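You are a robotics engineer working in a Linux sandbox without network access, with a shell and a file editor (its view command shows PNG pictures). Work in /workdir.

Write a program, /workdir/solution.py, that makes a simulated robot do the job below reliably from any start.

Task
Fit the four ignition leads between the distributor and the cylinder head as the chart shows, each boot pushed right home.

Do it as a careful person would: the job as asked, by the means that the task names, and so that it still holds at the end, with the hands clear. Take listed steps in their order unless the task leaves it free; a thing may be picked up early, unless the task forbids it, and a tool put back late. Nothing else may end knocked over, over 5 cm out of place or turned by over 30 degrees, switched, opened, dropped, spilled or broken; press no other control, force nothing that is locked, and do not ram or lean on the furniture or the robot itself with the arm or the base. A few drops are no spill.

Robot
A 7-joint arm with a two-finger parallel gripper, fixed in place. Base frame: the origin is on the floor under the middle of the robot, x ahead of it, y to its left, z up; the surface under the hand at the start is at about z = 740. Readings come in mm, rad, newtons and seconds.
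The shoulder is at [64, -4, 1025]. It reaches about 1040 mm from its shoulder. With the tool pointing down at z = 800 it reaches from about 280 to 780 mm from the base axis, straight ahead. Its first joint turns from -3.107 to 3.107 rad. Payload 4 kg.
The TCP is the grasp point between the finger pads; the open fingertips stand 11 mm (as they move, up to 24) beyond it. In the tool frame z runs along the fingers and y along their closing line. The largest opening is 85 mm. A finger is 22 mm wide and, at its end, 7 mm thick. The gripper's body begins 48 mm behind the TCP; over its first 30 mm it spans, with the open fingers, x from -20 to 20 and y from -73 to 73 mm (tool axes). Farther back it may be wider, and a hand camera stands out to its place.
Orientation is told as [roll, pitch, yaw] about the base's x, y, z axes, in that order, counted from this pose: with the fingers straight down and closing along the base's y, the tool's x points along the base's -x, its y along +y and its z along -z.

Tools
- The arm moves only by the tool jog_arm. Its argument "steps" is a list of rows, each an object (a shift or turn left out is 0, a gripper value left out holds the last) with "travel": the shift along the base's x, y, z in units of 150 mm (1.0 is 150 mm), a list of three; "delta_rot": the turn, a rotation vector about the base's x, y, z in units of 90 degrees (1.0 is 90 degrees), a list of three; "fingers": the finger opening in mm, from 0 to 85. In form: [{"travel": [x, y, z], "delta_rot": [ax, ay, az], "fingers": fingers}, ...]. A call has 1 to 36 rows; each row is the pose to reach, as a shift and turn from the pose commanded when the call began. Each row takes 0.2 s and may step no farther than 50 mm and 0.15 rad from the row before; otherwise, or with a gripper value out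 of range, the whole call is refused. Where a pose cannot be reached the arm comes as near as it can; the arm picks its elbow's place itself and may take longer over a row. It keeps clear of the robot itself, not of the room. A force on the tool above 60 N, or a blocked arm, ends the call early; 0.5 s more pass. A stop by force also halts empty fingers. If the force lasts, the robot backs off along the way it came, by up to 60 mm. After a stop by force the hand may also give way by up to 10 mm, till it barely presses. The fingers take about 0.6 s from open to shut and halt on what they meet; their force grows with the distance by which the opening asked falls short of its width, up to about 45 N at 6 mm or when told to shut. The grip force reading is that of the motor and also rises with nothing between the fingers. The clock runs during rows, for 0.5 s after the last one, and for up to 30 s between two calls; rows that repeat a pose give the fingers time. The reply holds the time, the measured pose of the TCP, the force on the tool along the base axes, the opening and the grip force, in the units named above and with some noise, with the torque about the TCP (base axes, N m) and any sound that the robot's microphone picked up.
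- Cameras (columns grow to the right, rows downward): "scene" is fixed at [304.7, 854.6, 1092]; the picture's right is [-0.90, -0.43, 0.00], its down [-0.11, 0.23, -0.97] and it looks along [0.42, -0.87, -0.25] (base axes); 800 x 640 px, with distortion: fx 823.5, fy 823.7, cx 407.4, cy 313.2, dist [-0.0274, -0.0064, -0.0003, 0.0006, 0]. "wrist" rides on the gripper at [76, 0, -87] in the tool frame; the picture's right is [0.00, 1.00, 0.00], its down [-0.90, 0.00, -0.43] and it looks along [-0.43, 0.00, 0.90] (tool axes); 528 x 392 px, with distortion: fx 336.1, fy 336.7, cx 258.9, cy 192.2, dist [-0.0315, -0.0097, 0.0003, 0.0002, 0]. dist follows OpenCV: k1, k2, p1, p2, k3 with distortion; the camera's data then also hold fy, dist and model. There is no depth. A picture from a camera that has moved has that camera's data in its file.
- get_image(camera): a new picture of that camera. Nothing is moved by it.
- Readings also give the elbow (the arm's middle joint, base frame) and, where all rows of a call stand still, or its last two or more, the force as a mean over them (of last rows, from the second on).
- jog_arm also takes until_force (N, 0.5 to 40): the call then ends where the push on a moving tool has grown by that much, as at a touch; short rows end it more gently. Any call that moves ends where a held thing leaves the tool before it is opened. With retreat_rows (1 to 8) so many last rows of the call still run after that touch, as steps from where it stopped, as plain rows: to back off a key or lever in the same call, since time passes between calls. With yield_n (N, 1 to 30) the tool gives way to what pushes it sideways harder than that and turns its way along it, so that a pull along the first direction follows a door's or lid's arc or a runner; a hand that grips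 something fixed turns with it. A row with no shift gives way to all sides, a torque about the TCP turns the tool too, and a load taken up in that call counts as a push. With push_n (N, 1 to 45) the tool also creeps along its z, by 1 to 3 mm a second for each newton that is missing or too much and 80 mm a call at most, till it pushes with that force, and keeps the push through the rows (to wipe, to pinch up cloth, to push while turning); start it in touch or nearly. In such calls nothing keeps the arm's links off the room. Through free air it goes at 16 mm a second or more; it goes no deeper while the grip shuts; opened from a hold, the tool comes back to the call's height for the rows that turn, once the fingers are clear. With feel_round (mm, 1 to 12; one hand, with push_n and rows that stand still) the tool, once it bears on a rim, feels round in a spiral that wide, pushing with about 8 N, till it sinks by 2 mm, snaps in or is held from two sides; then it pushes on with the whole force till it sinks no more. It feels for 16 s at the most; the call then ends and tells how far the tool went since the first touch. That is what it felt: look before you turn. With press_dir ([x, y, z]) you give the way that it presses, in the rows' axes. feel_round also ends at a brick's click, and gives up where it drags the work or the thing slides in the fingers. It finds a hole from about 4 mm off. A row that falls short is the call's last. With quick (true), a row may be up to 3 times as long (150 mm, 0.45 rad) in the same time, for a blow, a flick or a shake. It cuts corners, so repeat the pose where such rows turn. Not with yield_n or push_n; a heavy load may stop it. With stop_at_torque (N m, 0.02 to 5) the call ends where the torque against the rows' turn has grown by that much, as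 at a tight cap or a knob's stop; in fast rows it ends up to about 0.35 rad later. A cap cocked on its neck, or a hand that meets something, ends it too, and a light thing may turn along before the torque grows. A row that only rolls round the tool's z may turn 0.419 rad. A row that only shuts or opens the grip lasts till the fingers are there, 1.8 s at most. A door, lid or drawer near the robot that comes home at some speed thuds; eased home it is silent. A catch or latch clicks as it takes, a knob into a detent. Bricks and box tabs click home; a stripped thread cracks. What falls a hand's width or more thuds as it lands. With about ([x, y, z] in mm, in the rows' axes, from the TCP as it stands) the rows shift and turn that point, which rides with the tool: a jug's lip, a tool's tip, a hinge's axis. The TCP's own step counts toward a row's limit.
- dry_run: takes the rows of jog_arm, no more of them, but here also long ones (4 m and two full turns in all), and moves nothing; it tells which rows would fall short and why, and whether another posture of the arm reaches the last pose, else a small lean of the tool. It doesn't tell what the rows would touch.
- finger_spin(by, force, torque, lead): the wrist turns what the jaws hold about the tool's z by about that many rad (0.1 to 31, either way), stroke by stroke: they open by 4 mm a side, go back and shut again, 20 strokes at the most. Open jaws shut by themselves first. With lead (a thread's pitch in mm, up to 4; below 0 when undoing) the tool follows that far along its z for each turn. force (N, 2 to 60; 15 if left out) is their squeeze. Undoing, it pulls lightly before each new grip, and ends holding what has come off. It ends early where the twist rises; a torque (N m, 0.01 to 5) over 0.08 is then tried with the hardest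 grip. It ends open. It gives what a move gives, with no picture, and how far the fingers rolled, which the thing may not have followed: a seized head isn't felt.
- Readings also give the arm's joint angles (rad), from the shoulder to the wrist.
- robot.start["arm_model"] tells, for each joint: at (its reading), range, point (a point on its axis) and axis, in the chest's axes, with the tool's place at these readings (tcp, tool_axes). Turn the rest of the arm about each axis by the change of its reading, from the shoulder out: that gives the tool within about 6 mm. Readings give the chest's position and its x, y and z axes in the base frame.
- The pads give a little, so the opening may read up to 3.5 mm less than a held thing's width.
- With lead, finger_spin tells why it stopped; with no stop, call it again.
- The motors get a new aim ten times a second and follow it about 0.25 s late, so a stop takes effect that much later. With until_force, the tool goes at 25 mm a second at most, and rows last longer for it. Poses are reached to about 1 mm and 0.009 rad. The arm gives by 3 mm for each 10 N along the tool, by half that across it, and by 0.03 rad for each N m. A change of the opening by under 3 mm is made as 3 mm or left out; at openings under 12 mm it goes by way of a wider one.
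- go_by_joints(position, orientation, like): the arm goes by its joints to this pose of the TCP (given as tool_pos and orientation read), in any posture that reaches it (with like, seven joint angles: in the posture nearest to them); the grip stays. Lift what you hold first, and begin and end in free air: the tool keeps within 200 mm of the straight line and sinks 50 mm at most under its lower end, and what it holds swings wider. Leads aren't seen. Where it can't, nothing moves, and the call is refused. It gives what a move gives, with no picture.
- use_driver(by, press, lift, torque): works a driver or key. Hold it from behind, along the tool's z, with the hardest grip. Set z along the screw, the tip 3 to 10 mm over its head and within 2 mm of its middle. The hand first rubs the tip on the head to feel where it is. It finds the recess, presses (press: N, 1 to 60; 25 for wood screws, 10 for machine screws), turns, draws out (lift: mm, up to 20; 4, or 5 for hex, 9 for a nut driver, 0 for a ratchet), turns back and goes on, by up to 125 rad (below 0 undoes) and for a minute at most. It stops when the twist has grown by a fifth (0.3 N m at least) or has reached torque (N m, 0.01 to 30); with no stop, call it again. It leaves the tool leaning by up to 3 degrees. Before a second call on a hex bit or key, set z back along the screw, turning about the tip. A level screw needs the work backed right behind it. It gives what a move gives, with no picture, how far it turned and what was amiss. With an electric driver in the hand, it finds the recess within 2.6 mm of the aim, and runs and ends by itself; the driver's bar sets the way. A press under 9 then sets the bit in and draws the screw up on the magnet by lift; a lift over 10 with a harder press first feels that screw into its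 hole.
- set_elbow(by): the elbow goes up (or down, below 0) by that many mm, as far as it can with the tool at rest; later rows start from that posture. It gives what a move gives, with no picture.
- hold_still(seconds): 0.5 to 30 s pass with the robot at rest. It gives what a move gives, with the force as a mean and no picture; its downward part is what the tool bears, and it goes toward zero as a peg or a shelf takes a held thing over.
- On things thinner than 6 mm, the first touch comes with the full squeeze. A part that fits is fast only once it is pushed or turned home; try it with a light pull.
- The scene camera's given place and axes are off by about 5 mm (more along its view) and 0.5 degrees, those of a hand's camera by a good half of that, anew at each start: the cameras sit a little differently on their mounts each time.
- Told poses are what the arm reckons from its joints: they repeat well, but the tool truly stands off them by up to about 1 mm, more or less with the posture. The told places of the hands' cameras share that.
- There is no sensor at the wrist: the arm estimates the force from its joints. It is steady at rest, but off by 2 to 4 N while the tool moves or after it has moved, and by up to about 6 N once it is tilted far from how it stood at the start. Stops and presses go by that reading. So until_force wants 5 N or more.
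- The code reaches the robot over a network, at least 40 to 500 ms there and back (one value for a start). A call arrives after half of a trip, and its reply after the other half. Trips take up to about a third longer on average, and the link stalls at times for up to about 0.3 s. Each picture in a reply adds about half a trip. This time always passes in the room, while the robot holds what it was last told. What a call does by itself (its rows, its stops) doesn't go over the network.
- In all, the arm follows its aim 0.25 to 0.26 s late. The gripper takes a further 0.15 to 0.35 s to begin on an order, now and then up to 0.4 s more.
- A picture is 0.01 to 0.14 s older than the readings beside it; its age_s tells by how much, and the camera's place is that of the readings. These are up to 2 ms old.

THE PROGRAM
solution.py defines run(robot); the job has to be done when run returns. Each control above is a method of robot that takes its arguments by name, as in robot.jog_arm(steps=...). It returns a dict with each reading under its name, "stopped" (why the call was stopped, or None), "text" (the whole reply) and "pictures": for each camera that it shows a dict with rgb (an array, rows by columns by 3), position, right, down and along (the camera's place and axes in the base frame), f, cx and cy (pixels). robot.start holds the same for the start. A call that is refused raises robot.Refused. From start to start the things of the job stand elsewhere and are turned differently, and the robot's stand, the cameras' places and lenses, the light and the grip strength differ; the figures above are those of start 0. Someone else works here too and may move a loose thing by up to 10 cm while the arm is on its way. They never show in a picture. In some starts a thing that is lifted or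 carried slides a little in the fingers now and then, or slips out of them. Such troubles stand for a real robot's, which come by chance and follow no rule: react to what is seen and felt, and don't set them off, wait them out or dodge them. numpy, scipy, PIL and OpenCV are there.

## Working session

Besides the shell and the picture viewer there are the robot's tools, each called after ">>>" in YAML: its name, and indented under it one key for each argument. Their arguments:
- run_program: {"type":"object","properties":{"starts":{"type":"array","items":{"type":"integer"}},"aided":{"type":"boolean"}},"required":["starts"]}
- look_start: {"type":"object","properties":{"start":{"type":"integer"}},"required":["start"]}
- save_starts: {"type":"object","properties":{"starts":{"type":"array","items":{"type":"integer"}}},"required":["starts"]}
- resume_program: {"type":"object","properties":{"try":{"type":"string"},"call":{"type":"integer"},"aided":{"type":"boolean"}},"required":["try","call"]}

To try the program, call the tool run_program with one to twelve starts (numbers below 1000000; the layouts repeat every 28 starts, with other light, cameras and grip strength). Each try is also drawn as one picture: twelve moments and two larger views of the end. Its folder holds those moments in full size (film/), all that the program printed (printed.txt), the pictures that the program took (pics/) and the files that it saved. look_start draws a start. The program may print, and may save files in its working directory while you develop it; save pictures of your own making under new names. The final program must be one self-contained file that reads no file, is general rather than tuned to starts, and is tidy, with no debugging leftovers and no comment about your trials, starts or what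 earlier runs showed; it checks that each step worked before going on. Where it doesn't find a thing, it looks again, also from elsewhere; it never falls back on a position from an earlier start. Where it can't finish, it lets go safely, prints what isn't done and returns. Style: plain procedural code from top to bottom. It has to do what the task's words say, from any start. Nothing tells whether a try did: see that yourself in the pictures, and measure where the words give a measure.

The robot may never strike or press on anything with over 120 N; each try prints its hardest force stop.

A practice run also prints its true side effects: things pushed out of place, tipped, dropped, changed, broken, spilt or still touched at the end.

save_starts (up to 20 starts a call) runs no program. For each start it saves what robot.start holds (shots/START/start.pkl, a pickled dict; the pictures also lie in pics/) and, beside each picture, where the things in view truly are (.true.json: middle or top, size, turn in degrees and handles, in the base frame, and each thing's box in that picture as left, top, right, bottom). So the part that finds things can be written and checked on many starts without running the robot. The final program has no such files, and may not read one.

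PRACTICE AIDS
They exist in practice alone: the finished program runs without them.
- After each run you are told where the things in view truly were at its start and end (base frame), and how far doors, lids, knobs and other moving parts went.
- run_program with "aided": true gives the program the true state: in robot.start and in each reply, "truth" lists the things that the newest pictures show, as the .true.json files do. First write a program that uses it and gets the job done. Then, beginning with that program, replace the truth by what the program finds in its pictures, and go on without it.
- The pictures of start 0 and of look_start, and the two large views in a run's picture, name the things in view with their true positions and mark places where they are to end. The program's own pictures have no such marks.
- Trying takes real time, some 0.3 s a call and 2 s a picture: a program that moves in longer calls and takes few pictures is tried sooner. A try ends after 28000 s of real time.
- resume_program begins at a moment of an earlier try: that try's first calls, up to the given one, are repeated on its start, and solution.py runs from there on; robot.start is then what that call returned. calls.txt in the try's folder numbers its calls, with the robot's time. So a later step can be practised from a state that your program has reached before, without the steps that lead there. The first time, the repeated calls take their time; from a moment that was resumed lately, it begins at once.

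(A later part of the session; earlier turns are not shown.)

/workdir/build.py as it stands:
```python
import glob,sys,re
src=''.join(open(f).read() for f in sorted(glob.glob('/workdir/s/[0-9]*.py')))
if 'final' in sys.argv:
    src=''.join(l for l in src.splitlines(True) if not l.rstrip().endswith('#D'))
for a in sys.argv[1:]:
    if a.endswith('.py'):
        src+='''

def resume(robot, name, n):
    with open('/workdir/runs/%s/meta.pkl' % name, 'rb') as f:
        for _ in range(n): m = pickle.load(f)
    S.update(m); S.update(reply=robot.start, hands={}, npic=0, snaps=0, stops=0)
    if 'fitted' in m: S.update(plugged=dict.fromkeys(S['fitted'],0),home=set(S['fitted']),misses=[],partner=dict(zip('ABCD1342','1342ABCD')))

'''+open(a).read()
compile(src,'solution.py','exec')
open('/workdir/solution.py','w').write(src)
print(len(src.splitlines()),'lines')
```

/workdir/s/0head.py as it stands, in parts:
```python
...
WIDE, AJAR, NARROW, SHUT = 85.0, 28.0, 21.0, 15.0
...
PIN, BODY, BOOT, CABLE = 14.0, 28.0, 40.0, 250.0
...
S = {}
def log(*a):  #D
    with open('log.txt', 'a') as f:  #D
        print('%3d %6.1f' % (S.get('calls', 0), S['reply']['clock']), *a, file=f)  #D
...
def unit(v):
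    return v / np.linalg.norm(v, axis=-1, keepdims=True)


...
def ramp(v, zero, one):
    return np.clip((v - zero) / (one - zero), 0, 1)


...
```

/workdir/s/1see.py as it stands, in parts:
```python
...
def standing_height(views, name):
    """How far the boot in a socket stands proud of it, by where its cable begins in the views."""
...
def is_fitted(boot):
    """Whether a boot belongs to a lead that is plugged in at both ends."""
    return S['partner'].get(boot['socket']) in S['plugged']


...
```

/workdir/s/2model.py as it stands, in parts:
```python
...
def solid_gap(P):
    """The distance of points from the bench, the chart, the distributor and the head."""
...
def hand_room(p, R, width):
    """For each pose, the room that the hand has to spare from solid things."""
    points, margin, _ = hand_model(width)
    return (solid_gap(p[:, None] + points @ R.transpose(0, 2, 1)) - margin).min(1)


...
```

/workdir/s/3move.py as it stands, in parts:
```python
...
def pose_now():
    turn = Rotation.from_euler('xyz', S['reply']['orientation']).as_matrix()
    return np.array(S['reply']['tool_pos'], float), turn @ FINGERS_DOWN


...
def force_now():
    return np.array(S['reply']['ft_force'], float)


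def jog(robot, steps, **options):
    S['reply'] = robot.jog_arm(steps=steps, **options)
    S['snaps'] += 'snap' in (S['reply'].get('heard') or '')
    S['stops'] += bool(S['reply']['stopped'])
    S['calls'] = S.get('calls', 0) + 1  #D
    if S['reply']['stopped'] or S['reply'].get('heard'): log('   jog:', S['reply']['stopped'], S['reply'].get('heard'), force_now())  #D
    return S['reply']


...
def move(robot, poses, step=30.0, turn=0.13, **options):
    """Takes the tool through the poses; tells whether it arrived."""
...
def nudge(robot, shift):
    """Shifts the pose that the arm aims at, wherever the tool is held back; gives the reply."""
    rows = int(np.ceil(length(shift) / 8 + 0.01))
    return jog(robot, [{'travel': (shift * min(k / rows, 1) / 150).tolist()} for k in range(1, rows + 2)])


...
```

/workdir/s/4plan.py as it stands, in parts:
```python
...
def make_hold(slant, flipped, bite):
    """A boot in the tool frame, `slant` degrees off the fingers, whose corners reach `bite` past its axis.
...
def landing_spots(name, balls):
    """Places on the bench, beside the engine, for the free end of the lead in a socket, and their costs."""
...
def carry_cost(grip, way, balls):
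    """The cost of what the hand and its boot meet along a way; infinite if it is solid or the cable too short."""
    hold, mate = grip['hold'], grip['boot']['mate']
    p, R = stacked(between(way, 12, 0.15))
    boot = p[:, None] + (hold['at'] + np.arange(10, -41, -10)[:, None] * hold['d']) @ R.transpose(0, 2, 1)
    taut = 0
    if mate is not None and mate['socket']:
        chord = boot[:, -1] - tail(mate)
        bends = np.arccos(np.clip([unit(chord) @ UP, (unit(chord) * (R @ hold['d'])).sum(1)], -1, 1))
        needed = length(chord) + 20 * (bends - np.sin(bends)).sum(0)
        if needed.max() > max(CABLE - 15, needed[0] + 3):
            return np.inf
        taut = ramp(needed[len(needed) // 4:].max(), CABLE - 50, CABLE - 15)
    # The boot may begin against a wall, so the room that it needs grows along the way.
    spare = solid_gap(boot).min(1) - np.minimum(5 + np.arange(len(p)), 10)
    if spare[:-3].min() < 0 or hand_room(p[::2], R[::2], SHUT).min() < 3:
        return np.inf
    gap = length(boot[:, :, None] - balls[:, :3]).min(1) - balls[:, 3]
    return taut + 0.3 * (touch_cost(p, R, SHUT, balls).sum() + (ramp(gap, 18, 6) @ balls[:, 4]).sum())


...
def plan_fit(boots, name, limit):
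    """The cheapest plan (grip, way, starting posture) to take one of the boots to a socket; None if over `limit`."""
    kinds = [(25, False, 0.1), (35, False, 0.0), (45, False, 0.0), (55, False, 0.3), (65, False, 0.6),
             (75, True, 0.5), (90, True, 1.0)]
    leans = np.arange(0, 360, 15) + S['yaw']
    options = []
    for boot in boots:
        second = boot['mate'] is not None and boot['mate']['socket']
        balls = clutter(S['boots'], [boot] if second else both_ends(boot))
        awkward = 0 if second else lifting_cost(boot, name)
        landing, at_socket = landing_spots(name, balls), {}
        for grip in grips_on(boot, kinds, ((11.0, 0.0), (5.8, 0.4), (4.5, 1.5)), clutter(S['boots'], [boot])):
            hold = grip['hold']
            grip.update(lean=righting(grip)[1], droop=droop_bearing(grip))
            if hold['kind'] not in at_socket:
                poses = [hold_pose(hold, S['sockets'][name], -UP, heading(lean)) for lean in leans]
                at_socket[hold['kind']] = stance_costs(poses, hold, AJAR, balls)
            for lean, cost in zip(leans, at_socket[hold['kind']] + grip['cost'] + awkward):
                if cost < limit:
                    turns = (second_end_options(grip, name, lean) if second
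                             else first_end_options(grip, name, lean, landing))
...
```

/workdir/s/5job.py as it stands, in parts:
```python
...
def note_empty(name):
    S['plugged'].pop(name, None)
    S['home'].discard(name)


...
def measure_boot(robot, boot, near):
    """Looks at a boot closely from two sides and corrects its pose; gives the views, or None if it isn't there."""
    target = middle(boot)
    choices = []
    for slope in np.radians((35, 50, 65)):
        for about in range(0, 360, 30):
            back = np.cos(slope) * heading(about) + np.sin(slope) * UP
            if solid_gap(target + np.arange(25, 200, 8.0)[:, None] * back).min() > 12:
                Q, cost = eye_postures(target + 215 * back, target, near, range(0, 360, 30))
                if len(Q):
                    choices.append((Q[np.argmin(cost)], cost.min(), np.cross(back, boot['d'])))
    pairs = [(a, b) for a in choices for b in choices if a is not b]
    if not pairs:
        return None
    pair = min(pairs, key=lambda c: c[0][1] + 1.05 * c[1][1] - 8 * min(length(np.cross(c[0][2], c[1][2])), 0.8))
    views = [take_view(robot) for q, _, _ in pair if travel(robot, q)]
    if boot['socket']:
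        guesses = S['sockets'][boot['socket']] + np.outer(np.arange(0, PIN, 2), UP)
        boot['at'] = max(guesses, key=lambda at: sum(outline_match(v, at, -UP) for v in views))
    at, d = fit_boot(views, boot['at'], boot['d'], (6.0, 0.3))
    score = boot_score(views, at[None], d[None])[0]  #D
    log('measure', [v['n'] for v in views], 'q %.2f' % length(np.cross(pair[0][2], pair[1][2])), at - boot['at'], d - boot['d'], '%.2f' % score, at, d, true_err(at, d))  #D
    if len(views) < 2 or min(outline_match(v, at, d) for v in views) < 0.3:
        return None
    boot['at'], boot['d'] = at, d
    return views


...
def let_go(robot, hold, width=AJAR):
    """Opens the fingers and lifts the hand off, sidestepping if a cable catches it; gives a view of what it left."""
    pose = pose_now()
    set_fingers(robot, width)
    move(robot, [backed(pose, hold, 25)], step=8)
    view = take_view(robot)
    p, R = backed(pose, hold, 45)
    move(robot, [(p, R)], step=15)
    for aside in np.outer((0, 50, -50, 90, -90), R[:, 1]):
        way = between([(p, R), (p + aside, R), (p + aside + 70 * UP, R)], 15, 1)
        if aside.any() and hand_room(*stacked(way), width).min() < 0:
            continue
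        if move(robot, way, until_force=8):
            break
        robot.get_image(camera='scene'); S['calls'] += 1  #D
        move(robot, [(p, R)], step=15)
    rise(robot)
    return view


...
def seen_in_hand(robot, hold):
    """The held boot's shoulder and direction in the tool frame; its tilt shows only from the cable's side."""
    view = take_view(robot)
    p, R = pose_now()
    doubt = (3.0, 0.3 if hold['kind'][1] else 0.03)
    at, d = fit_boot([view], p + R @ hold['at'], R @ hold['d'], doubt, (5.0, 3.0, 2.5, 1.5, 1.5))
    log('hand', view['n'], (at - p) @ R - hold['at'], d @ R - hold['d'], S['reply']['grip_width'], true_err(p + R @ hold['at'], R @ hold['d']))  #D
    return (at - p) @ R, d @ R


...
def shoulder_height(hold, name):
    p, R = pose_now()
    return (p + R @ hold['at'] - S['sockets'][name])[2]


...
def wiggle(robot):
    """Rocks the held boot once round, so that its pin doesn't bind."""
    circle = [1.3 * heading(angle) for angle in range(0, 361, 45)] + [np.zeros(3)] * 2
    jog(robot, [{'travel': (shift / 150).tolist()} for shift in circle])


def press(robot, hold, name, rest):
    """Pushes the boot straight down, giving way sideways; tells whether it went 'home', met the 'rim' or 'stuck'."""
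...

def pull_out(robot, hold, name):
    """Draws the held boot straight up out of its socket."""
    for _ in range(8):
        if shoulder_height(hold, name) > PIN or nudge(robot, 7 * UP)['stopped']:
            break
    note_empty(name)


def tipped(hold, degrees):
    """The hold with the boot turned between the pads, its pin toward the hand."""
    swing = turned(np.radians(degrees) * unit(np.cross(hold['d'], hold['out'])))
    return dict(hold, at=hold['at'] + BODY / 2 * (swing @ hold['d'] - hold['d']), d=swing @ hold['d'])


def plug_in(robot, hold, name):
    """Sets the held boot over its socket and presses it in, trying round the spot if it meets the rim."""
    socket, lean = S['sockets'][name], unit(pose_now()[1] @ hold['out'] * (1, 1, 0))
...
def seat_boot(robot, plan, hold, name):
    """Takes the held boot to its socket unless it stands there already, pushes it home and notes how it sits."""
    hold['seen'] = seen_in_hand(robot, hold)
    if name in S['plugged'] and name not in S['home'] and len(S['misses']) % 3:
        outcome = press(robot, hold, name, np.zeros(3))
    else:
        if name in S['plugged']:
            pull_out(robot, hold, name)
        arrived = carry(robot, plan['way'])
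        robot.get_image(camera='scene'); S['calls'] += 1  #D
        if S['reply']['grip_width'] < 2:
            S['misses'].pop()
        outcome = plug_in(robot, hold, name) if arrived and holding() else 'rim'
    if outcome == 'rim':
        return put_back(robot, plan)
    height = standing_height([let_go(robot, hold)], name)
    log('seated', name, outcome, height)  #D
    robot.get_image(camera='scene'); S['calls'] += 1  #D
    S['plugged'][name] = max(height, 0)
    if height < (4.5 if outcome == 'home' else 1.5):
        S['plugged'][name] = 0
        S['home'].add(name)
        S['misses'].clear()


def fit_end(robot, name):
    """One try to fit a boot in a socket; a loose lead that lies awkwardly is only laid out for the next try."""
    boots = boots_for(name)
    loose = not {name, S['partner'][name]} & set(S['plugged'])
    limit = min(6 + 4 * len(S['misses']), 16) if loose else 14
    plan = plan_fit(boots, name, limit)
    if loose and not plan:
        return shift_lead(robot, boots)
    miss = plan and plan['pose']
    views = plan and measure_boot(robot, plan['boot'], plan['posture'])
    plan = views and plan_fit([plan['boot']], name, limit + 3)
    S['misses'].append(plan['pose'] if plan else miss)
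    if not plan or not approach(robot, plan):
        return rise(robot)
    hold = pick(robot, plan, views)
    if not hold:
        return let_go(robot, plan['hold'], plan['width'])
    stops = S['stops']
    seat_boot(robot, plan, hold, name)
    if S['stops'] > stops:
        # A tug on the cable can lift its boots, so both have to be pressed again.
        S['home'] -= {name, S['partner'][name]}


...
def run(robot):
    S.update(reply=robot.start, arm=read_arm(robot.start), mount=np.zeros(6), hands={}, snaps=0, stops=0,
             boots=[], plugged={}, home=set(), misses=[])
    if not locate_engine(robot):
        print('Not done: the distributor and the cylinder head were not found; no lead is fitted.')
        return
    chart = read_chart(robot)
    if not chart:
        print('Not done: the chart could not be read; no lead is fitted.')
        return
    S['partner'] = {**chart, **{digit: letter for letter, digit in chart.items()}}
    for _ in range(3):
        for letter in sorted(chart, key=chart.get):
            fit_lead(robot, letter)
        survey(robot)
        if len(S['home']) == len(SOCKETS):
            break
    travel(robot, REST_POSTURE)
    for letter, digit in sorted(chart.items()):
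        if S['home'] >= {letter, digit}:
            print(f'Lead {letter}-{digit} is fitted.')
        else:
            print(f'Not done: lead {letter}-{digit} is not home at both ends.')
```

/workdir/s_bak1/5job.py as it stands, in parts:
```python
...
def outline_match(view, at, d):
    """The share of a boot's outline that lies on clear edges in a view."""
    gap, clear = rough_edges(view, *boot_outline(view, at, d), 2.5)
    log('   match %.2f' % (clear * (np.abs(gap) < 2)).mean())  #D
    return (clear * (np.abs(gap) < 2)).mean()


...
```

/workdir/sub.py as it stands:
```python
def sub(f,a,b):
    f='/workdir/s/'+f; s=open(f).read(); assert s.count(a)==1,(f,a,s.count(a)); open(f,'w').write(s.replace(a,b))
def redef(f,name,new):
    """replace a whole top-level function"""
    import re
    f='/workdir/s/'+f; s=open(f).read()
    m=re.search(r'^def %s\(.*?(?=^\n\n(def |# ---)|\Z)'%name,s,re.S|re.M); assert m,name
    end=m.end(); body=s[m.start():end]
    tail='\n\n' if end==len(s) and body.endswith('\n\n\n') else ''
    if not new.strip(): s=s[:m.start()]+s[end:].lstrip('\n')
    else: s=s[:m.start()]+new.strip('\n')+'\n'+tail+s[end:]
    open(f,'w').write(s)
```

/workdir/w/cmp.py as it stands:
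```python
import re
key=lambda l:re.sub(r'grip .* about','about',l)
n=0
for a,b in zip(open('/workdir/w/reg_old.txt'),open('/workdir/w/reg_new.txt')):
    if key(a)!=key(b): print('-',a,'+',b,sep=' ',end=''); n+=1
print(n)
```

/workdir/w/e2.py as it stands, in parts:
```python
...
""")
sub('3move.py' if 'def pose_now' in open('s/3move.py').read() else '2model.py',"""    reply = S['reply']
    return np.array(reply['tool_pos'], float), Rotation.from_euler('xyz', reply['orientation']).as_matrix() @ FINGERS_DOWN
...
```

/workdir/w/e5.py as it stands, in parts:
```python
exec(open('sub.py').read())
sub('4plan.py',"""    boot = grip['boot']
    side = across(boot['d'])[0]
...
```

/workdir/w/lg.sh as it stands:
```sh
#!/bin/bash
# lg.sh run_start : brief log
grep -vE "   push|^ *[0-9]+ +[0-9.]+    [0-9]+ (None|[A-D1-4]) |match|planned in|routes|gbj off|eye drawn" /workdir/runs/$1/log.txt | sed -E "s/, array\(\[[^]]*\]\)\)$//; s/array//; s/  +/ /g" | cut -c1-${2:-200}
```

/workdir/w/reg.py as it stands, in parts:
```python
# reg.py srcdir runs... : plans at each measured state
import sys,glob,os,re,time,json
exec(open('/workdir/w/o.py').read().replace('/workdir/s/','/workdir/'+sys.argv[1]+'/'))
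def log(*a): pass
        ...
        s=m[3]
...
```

```bash
cd /workdir && awk '$1>=795 && $1<=812' runs/028_start216/log.txt | cut -c1-190 | tail -8; echo; awk '$1>=1010 && $1<=1030' runs/028_start216/log.txt | cut -c1-190; bash w/lg.sh 028_start76 170 | tail -42
```

```text
795 1646.1    match 0.17
795 1646.1    match 0.46
795 1646.1    match 0.14
795 1646.1    match 0.47
795 1646.1    match 0.10
795 1646.1 measure [168, 169] q 0.67 [ 0.66 -0.45 -1.77] [0.01 0.01 0.  ] 0.39 [567.51  82.27 795.15] [ 0.01  0.01 -1.  ] ERR [ 0.38  0.17 -0.85] tilt 1/0 yaw 128/-163.0
795 1646.1    match 0.78
795 1646.1    match 0.30

1010 2060.2 measure [214, 215] q 0.70 [ 0.47 -0.45 -0.46] [0.02 0.01 0.  ] 0.53 [666.29 -20.93 754.4 ] [ 0.2  -0.4  -0.89] ERR [0.66 0.26 0.03] tilt 27/26 yaw 27/-163.0
1010 2060.2    match 0.74
1010 2060.2    match 0.86
1010 2060.2 plan 4 256 5 ('kind (55, False, 5.8) w 21 grip 1.50 static 2.73 carry 0.26 strain 0.05 about -2 swing 21.0 lean 255', array([666.29, -20.93, 754.4 ]), array([-0.43,  0.81,  0.01,
1015 2068.2 pre 216 [-0.22  0.04  0.03] [-0.01  0.   -0.  ] ERR [0.51 0.28 0.08] tilt 26/26 yaw 26/-163.0
1015 2068.2    match 0.74
1017 2071.5    short [-0.87 -3.97  1.92] [ 0.   -0.   -0.01] [-0.4   0.92 -0.05  1.56 -0.96  0.77 -0.54]
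1018 2073.1    short [ 1.23  5.12 -1.4 ] [0.   0.   0.01] [-0.42  0.9  -0.03  1.56 -0.93  0.81 -0.55]
586 1137.7 ===== 4 0
586 1137.7 plan 4 1250 0 None
608 1174.3 heights {}
608 1174.3 survey [106, 107, 108, 109, 110, 111, 112] 2.7s [0.37, 0.34, 0.26, 0.32, 0.28, 0.25, 0.27, 0.78]
608 1174.3 ===== 4 1
608 1174.3 plan 4 0 0 None
630 1209.2 heights {}
630 1209.2 survey [113, 114, 115, 116, 117, 118, 119] 3.9s [0.35, 0.28, 0.28, 0.32, 0.29, 0.25, 0.27, 0.82]
630 1209.2 ===== 4 2
630 1209.2 plan 4 798 0 None
652 1246.2 heights {}
652 1246.2 survey [120, 121, 122, 123, 124, 125, 126] 2.6s [0.37, 0.33, 0.26, 0.32, 0.28, 0.25, 0.27, 0.77]
652 1246.2 ===== C 3
652 1246.2 plan C 2958 23 ('kind (55, False, 11.0) w 28 grip 0.30 static 4.21 carry 0.00 strain 0.17 about -65 swing [542. -65. 740.] lean 225', ([567.29, 82.14, 796.46])
662 1275.3 measure [127, 128] q 0.67 [ 0.07 0.1 -0.62] [-0.01 0. 0. ] 0.79 [567.36 82.25 795.84] [-0.01 0. -1. ] ERR [ 0.43 0.21 -0.16] tilt 0/0 yaw 59/-145.0
662 1275.3 plan C 3848 25 ('kind (55, False, 11.0) w 28 grip 0.30 static 4.23 carry 0.00 strain 0.14 about -64 swing [539. -67. 740.] lean 225', ([567.36, 82.25, 795.84])
667 1288.9 pre 129 [-0.35 0.04 0.47] [-0.01 0.01 0. ] ERR [0.15 0.18 0.3 ] tilt 1/0 yaw 53/-145.0
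669 1291.8 at [-0.29 -0.19 -0.3 ] [-0.3 0.2 -0.3]
670 1293.3 shut 15.1 46.9 [-0.19 -0.29 -0. ] [ 0.2 1.2 -0.2]
672 1294.5 hand 130 [-0.3 -0. -0.17] [-0. -0. 0.] 15.1 ERR [0.02 0.04 0.3 ] tilt 1/0 yaw 46/-145.0
675 1298.1 jog: None pop [-1.6 0.4 -1.8]
680 1330.7 hand 131 [ 0.31 -0.37 0.17] [ 0. -0. -0.] 15.1 ERR [-0.19 0.35 0.64] tilt 0/1 yaw 123/153.0
692 1344.1 jog: None snap [-4.8 -2.3 22.2]
698 1352.6 press C home [3.5 1.6 0.6]
700 1355.8 short [-1.02 -1.74 0.77] [-0. 0.01 -0. ] [-0.74 0.86 -0.46 2.26 -1.99 0.62 0.09]
705 1364.6 seated C home -0.5
723 1391.7 heights {}
723 1391.7 survey [133, 134, 135, 136, 137] 3.3s [0.37, 0.35, 0.32, 0.32, 0.34, 0.29, 0.28, 0.83]
723 1391.7 ===== 4 0
723 1391.7 plan 4 623 5 ('kind (35, False, 5.8) w 28 grip 0.40 static 0.97 carry 0.07 strain 0.42 about 1 swing 26.0 lean 270', ([665.91, -40.51, 753.44])
731 1410.3 measure [138, 139] q 0.82 [0.63 0.19 0.1 ] [0.02 0. 0. ] 0.91 [666.54 -40.32 753.54] [ 0.2 -0.53 -0.82] ERR [0.92 0.62 0.22] tilt 35/34 yaw 21/-172.0
731 1410.3 plan 4 729 5 ('kind (35, False, 5.8) w 28 grip 0.40 static 0.95 carry 0.07 strain 0.42 about -1 swing 26.0 lean 270', ([666.54, -40.32, 753.54])
736 1419.2 pre 140 [-0.36 0.19 -0.39] [-0. 0.01 -0.01] ERR [ 0.62 0.67 -0.07] tilt 34/34 yaw 21/-172.0
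738 1422.1 at [-0.11 0.54 0.29] [-1.7 1. -2.2]
739 1423.4 shut 16.0 46.7 [-0.31 0.44 0.19] [-2.1 1. -2.2]
741 1424.6 hand 141 [ 0.14 -0.17 0.08] [ 0. 0. -0.] 16.0 ERR [ 0.38 0.65 -0.13] tilt 34/35 yaw 20/-172.0
745 1434.8 hand 142 [-0.17 -0.24 -0.11] [ 0. -0.01 -0. ] 16.0 ERR [0.61 0.88 0.25] tilt 1/2 yaw 37/-176.0
760 1451.5 jog: None snap [ 0.1 0.3 21.9]
768 1462.4 press 4 home [1.7 1.9 2.6]
775 1472.8 seated 4 home -0.25
798 1507.4 heights {}
798 1507.4 survey [144, 145, 146, 147, 148, 149, 150] 3.7s [0.35, 0.32, 0.28, 0.3, 0.29, 0.25, 0.26, 0.25]
```

```bash
cd /workdir && cat > /tmp/e.py <<'E'
exec(open('sub.py').read())
sub('4plan.py',"""    # The boot may begin against a wall, so the room that it needs grows along the way.
    spare = solid_gap(boot).min(1) - np.minimum(5 + np.arange(len(p)), 10)
    if spare[:-3].min() < 0 or hand_room(p[::2], R[::2], SHUT).min() < 3:
        return np.inf
""","""    # The boot may begin against a wall, so the room that is asked for grows along the way.
    gone = ramp(np.arange(len(p)), 0, 5)
    if (solid_gap(boot).min(1) - 5 * gone)[:-3].min() < 5 or (hand_room(p[::2], R[::2], SHUT) < 3 * gone[::2]).any():
        return np.inf
""")
sub('3move.py',"""    S['stops'] += bool(S['reply']['stopped'])
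""","")
sub('5job.py',"""min(outline_match(v, at, d) for v in views) < 0.3:""","""(max if boot['socket'] else min)(outline_match(v, at, d) for v in views) < 0.3:""")
redef('5job.py','carry','''
def carry(robot, way, pull=12):
    """Takes the hand along a way, but stops where a cable holds it back; tells whether it arrived."""
    arrived = move(robot, way, step=16, turn=0.1, until_force=pull)
    S['tugs'] += bool(S['reply']['stopped'])
    return arrived
''')
sub('5job.py',"if move(robot, way, until_force=8):","if carry(robot, way, 8):")
sub('5job.py',"""    return (at - p) @ R, d @ R
""","""    return (at - p) @ R * (1, 0, 1), unit(d @ R * (1, 0, 1))
""")
redef('5job.py','pull_out','''
def pull_out(robot, hold, name):
    """Draws the held boot straight up, giving way sideways; tells whether it came out of its socket."""
    shift = np.zeros(3)
    for _ in range(16):
        shift = np.r_[0.2 * force_now()[:2] + 0.5 * shift[:2], 4.0]
        if nudge(robot, shift)['stopped']:
            break
        log('   pull', shift, force_now(), shoulder_height(hold, name))  #D
        if force_now()[2] < -25:
            wiggle(robot)
        if shoulder_height(hold, name) > PIN:
            note_empty(name)
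            return True
    return False
''')
sub('5job.py',"""    if name in S['plugged'] and name not in S['home'] and len(S['misses']) % 3:
        outcome = press(robot, hold, name, np.zeros(3))
    else:
        if name in S['plugged']:
            pull_out(robot, hold, name)
        arrived""","""    jammed = S['plugged'].get(name, 0) > 2 and len(S['misses']) % 3 == 0
    anew = jammed or not is_fitted(plan['boot'])
    if name in S['plugged'] and not (anew and pull_out(robot, hold, name)):
        outcome = press(robot, hold, name, np.zeros(3))
    else:
        arrived""")
sub('5job.py','''"""Takes the held boot to its socket unless it stands there already, pushes it home and notes how it sits."""''',
'''"""Brings the held boot to its socket, pushes it home and notes how it sits.

    A boot that stands there already is first taken out if it has jammed, or if its lead is to be laid anew.
    """''')
sub('5job.py',"""    stops = S['stops']
    seat_boot(robot, plan, hold, name)
    if S['stops'] > stops:""","""    tugs = S['tugs']
    seat_boot(robot, plan, hold, name)
    if S['tugs'] > tugs:""")
sub('5job.py',"snaps=0, stops=0,","snaps=0, tugs=0,")
E
python3 /tmp/e.py; sed -i 's/stops=0/tugs=0/' build.py; python3 build.py; grep -n "stops'" s/*.py; ls w/r?.py; cat w/r6.py
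```

```text
1672 lines
w/r1.py
w/r2.py
w/r3.py
w/r4.py
w/r5.py
w/r6.py
exec(open('/workdir/w/o.py').read())
for run,n in (('024_start188',95),('024_start187',None),('021_start115',None),('021_start118',None)):
    r=Run(run)
    if n is None:
        import re
        L=open(r.dir+'/log.txt').read(); k=L.index('===== C 1'); n=eval(re.findall(r'survey (\[.*?\])',L[:k])[-1])[-1]+1
    r.state(n); S['misses']=[]
    print(run)
    for b in boots_for('C'):
        print(b['at']-S['origin'],b['d'],length(curl(b)),lifting_cost(b,'C'))
        plan_fit([b],'C',20)
r=Run('024_start188')
grid([draw(r.view(n),k=1) for n in (88,89,90)],3)
```

```bash
cd /workdir && awk '$1>=1186 && $1<=1199' runs/028_start216/log.txt | grep -v match | cut -c1-150; cat > w/x3.py <<'E'
def run(robot):
    resume(robot, '028_start216', 257)
    hold = make_hold(75, True, 5.8)
    p, R = pose_now()
    hold = dict(hold, at=(S['sockets']['C'] - p) @ R * (1, 0, 1))
    hold['seen'] = seen_in_hand(robot, hold)
    print(pull_out(robot, hold, 'C'))
    print(plug_in(robot, hold, 'C'))
    print(standing_height([let_go(robot, hold)], 'C'))
E
python3 build.py w/x3.py; (python3 w/reg.py s '024*' '021*' > w/reg_new.txt 2>&1 &) 
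```

```text
1186 2384.1 measure [254, 255] q 0.67 [ 0.65 -1.07 -2.42] [-0.02 -0.01  0.  ] 0.45 [567.5   81.66 796.5 ] [-0.02 -0.01 -1.  ] ERR [ 0.74 -0.25  0.49] 
1186 2384.1 plan C 2371 19 ('kind (75, True, 5.8) w 28 grip 2.40 static 4.26 carry 0.00 strain 0.14 about -16 swing -0.0 lean 225', array([567.5 ,  81
1187 2388.4    routes [inf inf  0.]
1194 2403.5 pre 256 [-0.85 -0.5   0.12] [-0.01 -0.01  0.  ] ERR [ 0.03 -0.6   0.61] tilt 2/1 yaw 122/151.0
1196 2406.8 at [-0.03  0.19 -0.46] [-3.1 -0.3  0.4]
1197 2408.2 shut 15.9 39.9 [ 0.17 -0.11 -0.26] [-2.7 -0.8  0.6]
1199 2409.4 hand 257 [-0.98 -0.04 -0.83] [ 0.01  0.13 -0.01] 15.9 ERR [ 0.19 -0.7   0.59] tilt 2/1 yaw 120/151.0
1689 lines
```

>>> resume_program:
  try: "028_start216"
  call: 1197
  aided: true

```text
start 216: the program ran to its end; ended at 2437 s after 21 calls; force stops 0; side effects: none; picture: runs/029_start216/film.png
truly, at the start (base frame, mm): ignition lead middle [683.0, 235.0, 755.0]; ignition lead boot middle [539.0, 221.0, 747.0], turned 89.0 degrees; ignition lead boot middle [807.0, 215.0, 748.0], turned 76.0 degrees; ignition lead middle [648.0, 402.0, 744.0]; ignition lead boot middle [519.0, 366.0, 747.0], turned 95.0 degrees; ignition lead boot middle [782.0, 391.0, 747.0], turned 95.0 degrees; ignition lead middle [658.0, -68.0, 744.0]; ignition lead boot middle [534.0, -17.0, 747.0], turned 78.0 degrees; ignition lead middle [731.0, -234.0, 744.0]; ignition lead boot middle [596.0, -240.0, 747.0], turned 103.0 degrees; ignition lead boot middle [853.0, -179.0, 747.0], turned 103.0 degrees
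truly, at the end (base frame, mm): ignition lead middle [629.0, 34.0, 869.0]; ignition lead boot middle [724.0, 8.0, 815.0], turned -126.0 degrees; ignition lead boot middle [567.0, 81.0, 810.0], turned 151.0 degrees; ignition lead middle [697.0, 164.0, 867.0]; ignition lead boot middle [724.0, 212.0, 815.0], turned -127.0 degrees; ignition lead boot middle [623.0, 138.0, 809.0], turned -38.0 degrees; ignition lead middle [641.0, 123.0, 862.0]; ignition lead boot middle [567.0, 138.0, 809.0], turned -6.0 degrees; ignition lead boot middle [724.0, 144.0, 815.0], turned -115.0 degrees; ignition lead middle [690.0, 102.0, 871.0]; ignition lead boot middle [623.0, 82.0, 809.0], turned 68.0 degrees; ignition lead boot middle [724.0, 76.0, 815.0], turned -107.0 degrees
False
rim
-3.0
```

```bash
cd /workdir && cat runs/029_start216/log.txt | cut -c1-170; tail -25 runs/029_start216/calls.txt
```

```text
  2 2409.5 hand 1 [-1.7   0.18 -1.44] [ 0.01  0.13 -0.  ] 15.9 ERR [0.86 0.69 0.86] tilt 2/1 yaw 124/151.0
  3 2411.2    pull [-0.5  -0.18  4.  ] [ 0.4  1.6 -8. ] -0.05803959210481935
  4 2412.5    pull [-0.17  0.23  4.  ] [  1.6   2.7 -15.5] -0.0022456740000507125
  5 2413.6    pull [0.24 0.66 4.  ] [  1.2   2.8 -17.8] 0.0294863654449955
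  6 2414.8    pull [0.36 0.89 4.  ] [  1.    4.5 -19. ] 0.10354645463235101
  7 2416.0    pull [0.38 1.34 4.  ] [  0.9   4.4 -19.5] 0.12038427985589806
  8 2417.2    pull [0.37 1.55 4.  ] [ -1.5   2.9 -19.4] 0.11952915840265632
  9 2418.4    pull [-0.12  1.36  4.  ] [ -2.2   3.7 -19.8] 0.1602788846829526
 10 2419.8    pull [-0.5   1.42  4.  ] [ -0.5   4.9 -21. ] 0.42359226043652143
 11 2421.6    jog: stopped in row 2: the arm was blocked; the commanded pose is now the measured one None [-2.1 -1.7 -4.1]
 13 2422.8 hand 2 [-0.27  0.15 -0.22] [ 0.04 -0.06  0.11] 15.9 ERR [0.48 0.68 1.4 ] tilt 8/2 yaw 141/151.0
 14 2425.1    short [  0.7  -0.6 -18.1] [-0.04  0.03 -0.01] [-0.93  1.15 -0.67  1.99  1.89 -0.58 -0.29]
1194 2403.8 s get_image
1195 2405.6 s jog_arm
1196 2406.8 s jog_arm
1197 2408.2 s jog_arm
1198 2409.5 s hold_still
1199 2409.8 s get_image
1200 2411.2 s jog_arm
1201 2412.5 s jog_arm
1202 2413.6 s jog_arm
1203 2414.8 s jog_arm
1204 2416.0 s jog_arm
1205 2417.2 s jog_arm
1206 2418.4 s jog_arm
1207 2419.8 s jog_arm
1208 2421.6 s jog_arm
1209 2422.8 s hold_still
1210 2423.1 s get_image
1211 2425.1 s jog_arm
1212 2426.5 s jog_arm
1213 2428.1 s jog_arm
1214 2429.4 s hold_still
1215 2429.7 s get_image
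1216 2431.1 s jog_arm
1217 2434.9 s jog_arm
1218 2436.7 s go_by_joints
```

View /workdir/runs/029_start216/film.png

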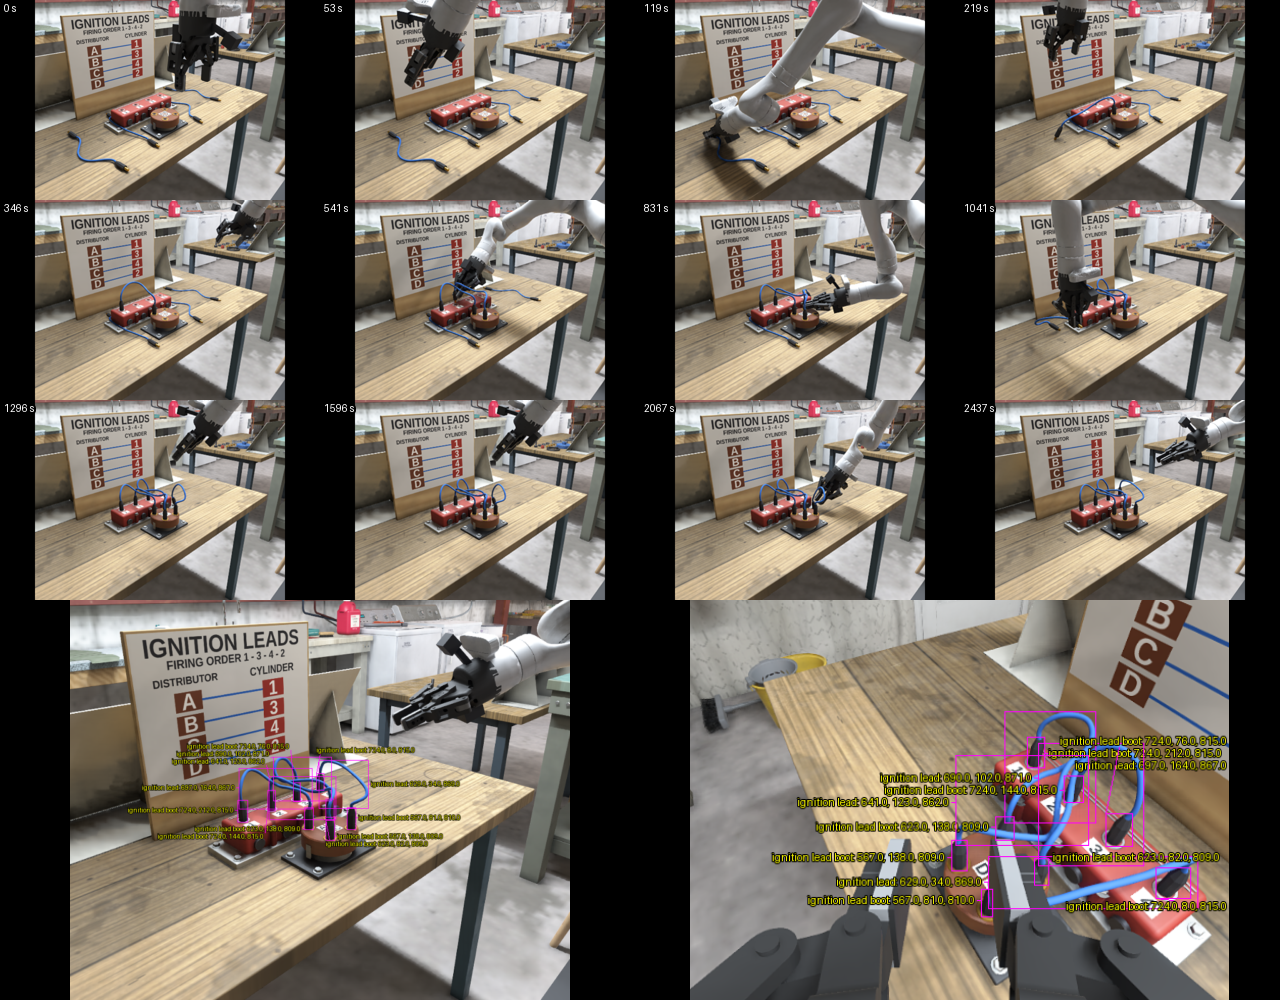

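```bash
cd /workdir && cat > /tmp/e.py <<'E'
exec(open('sub.py').read())
sub('4plan.py',"""    kinds = [(25, False, 0.1), (35, False, 0.0), (45, False, 0.0), (55, False, 0.3), (65, False, 0.6),
             (75, True, 0.5), (90, True, 1.0)]
    leans""","""    steep = [(25, False, 0.1), (35, False, 0.0), (45, False, 0.0), (55, False, 0.3), (65, False, 0.6)]
    leans""")
sub('4plan.py',"""        landing, at_socket = landing_spots(name, balls), {}
""","""        landing, at_socket = landing_spots(name, balls), {}
        kinds = steep if boot['socket'] else steep + [(75, True, 0.5), (90, True, 1.0)]
""")
E
python3 /tmp/e.py; python3 build.py; sleep 120; pgrep -f reg.py; python3 w/cmp.py
```

```text
1672 lines
- 024 181 545 4  (35, F, 5.8) w 28 grip 0.40 static 2.28 carry 0.07 strain 0.09 about 27 swing 26.0 lean 255 [  77. -159.]
 + 024 181 545 4  (45, F, 11.0) w 28 grip 0.00 static 1.88 carry 0.07 strain 0.07 about 27 swing 26.0 lean 255 [  77. -159.]
- 024 188 511 C  (35, F, 5.8) w 28 grip 0.45 static 2.67 carry 0.00 strain 0.97 about -141  lean 195 [214. 189.]
 + 024 188 511 C  (35, F, 5.8) w 28 grip 0.45 static 5.67 carry 0.01 strain 0.88 about 174  lean 150 [214. 189.]
- 024 188 651 C  (55, F, 5.8) w 28 grip 0.70 static 3.00 carry 0.00 strain 0.72 about -140  lean 150 [-28. -28.]
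 + 024 188 651 C  (55, F, 11.0) w 28 grip 0.37 static 4.00 carry 0.00 strain 3.77 about -125  lean 165 [-28. -28.]
3
```

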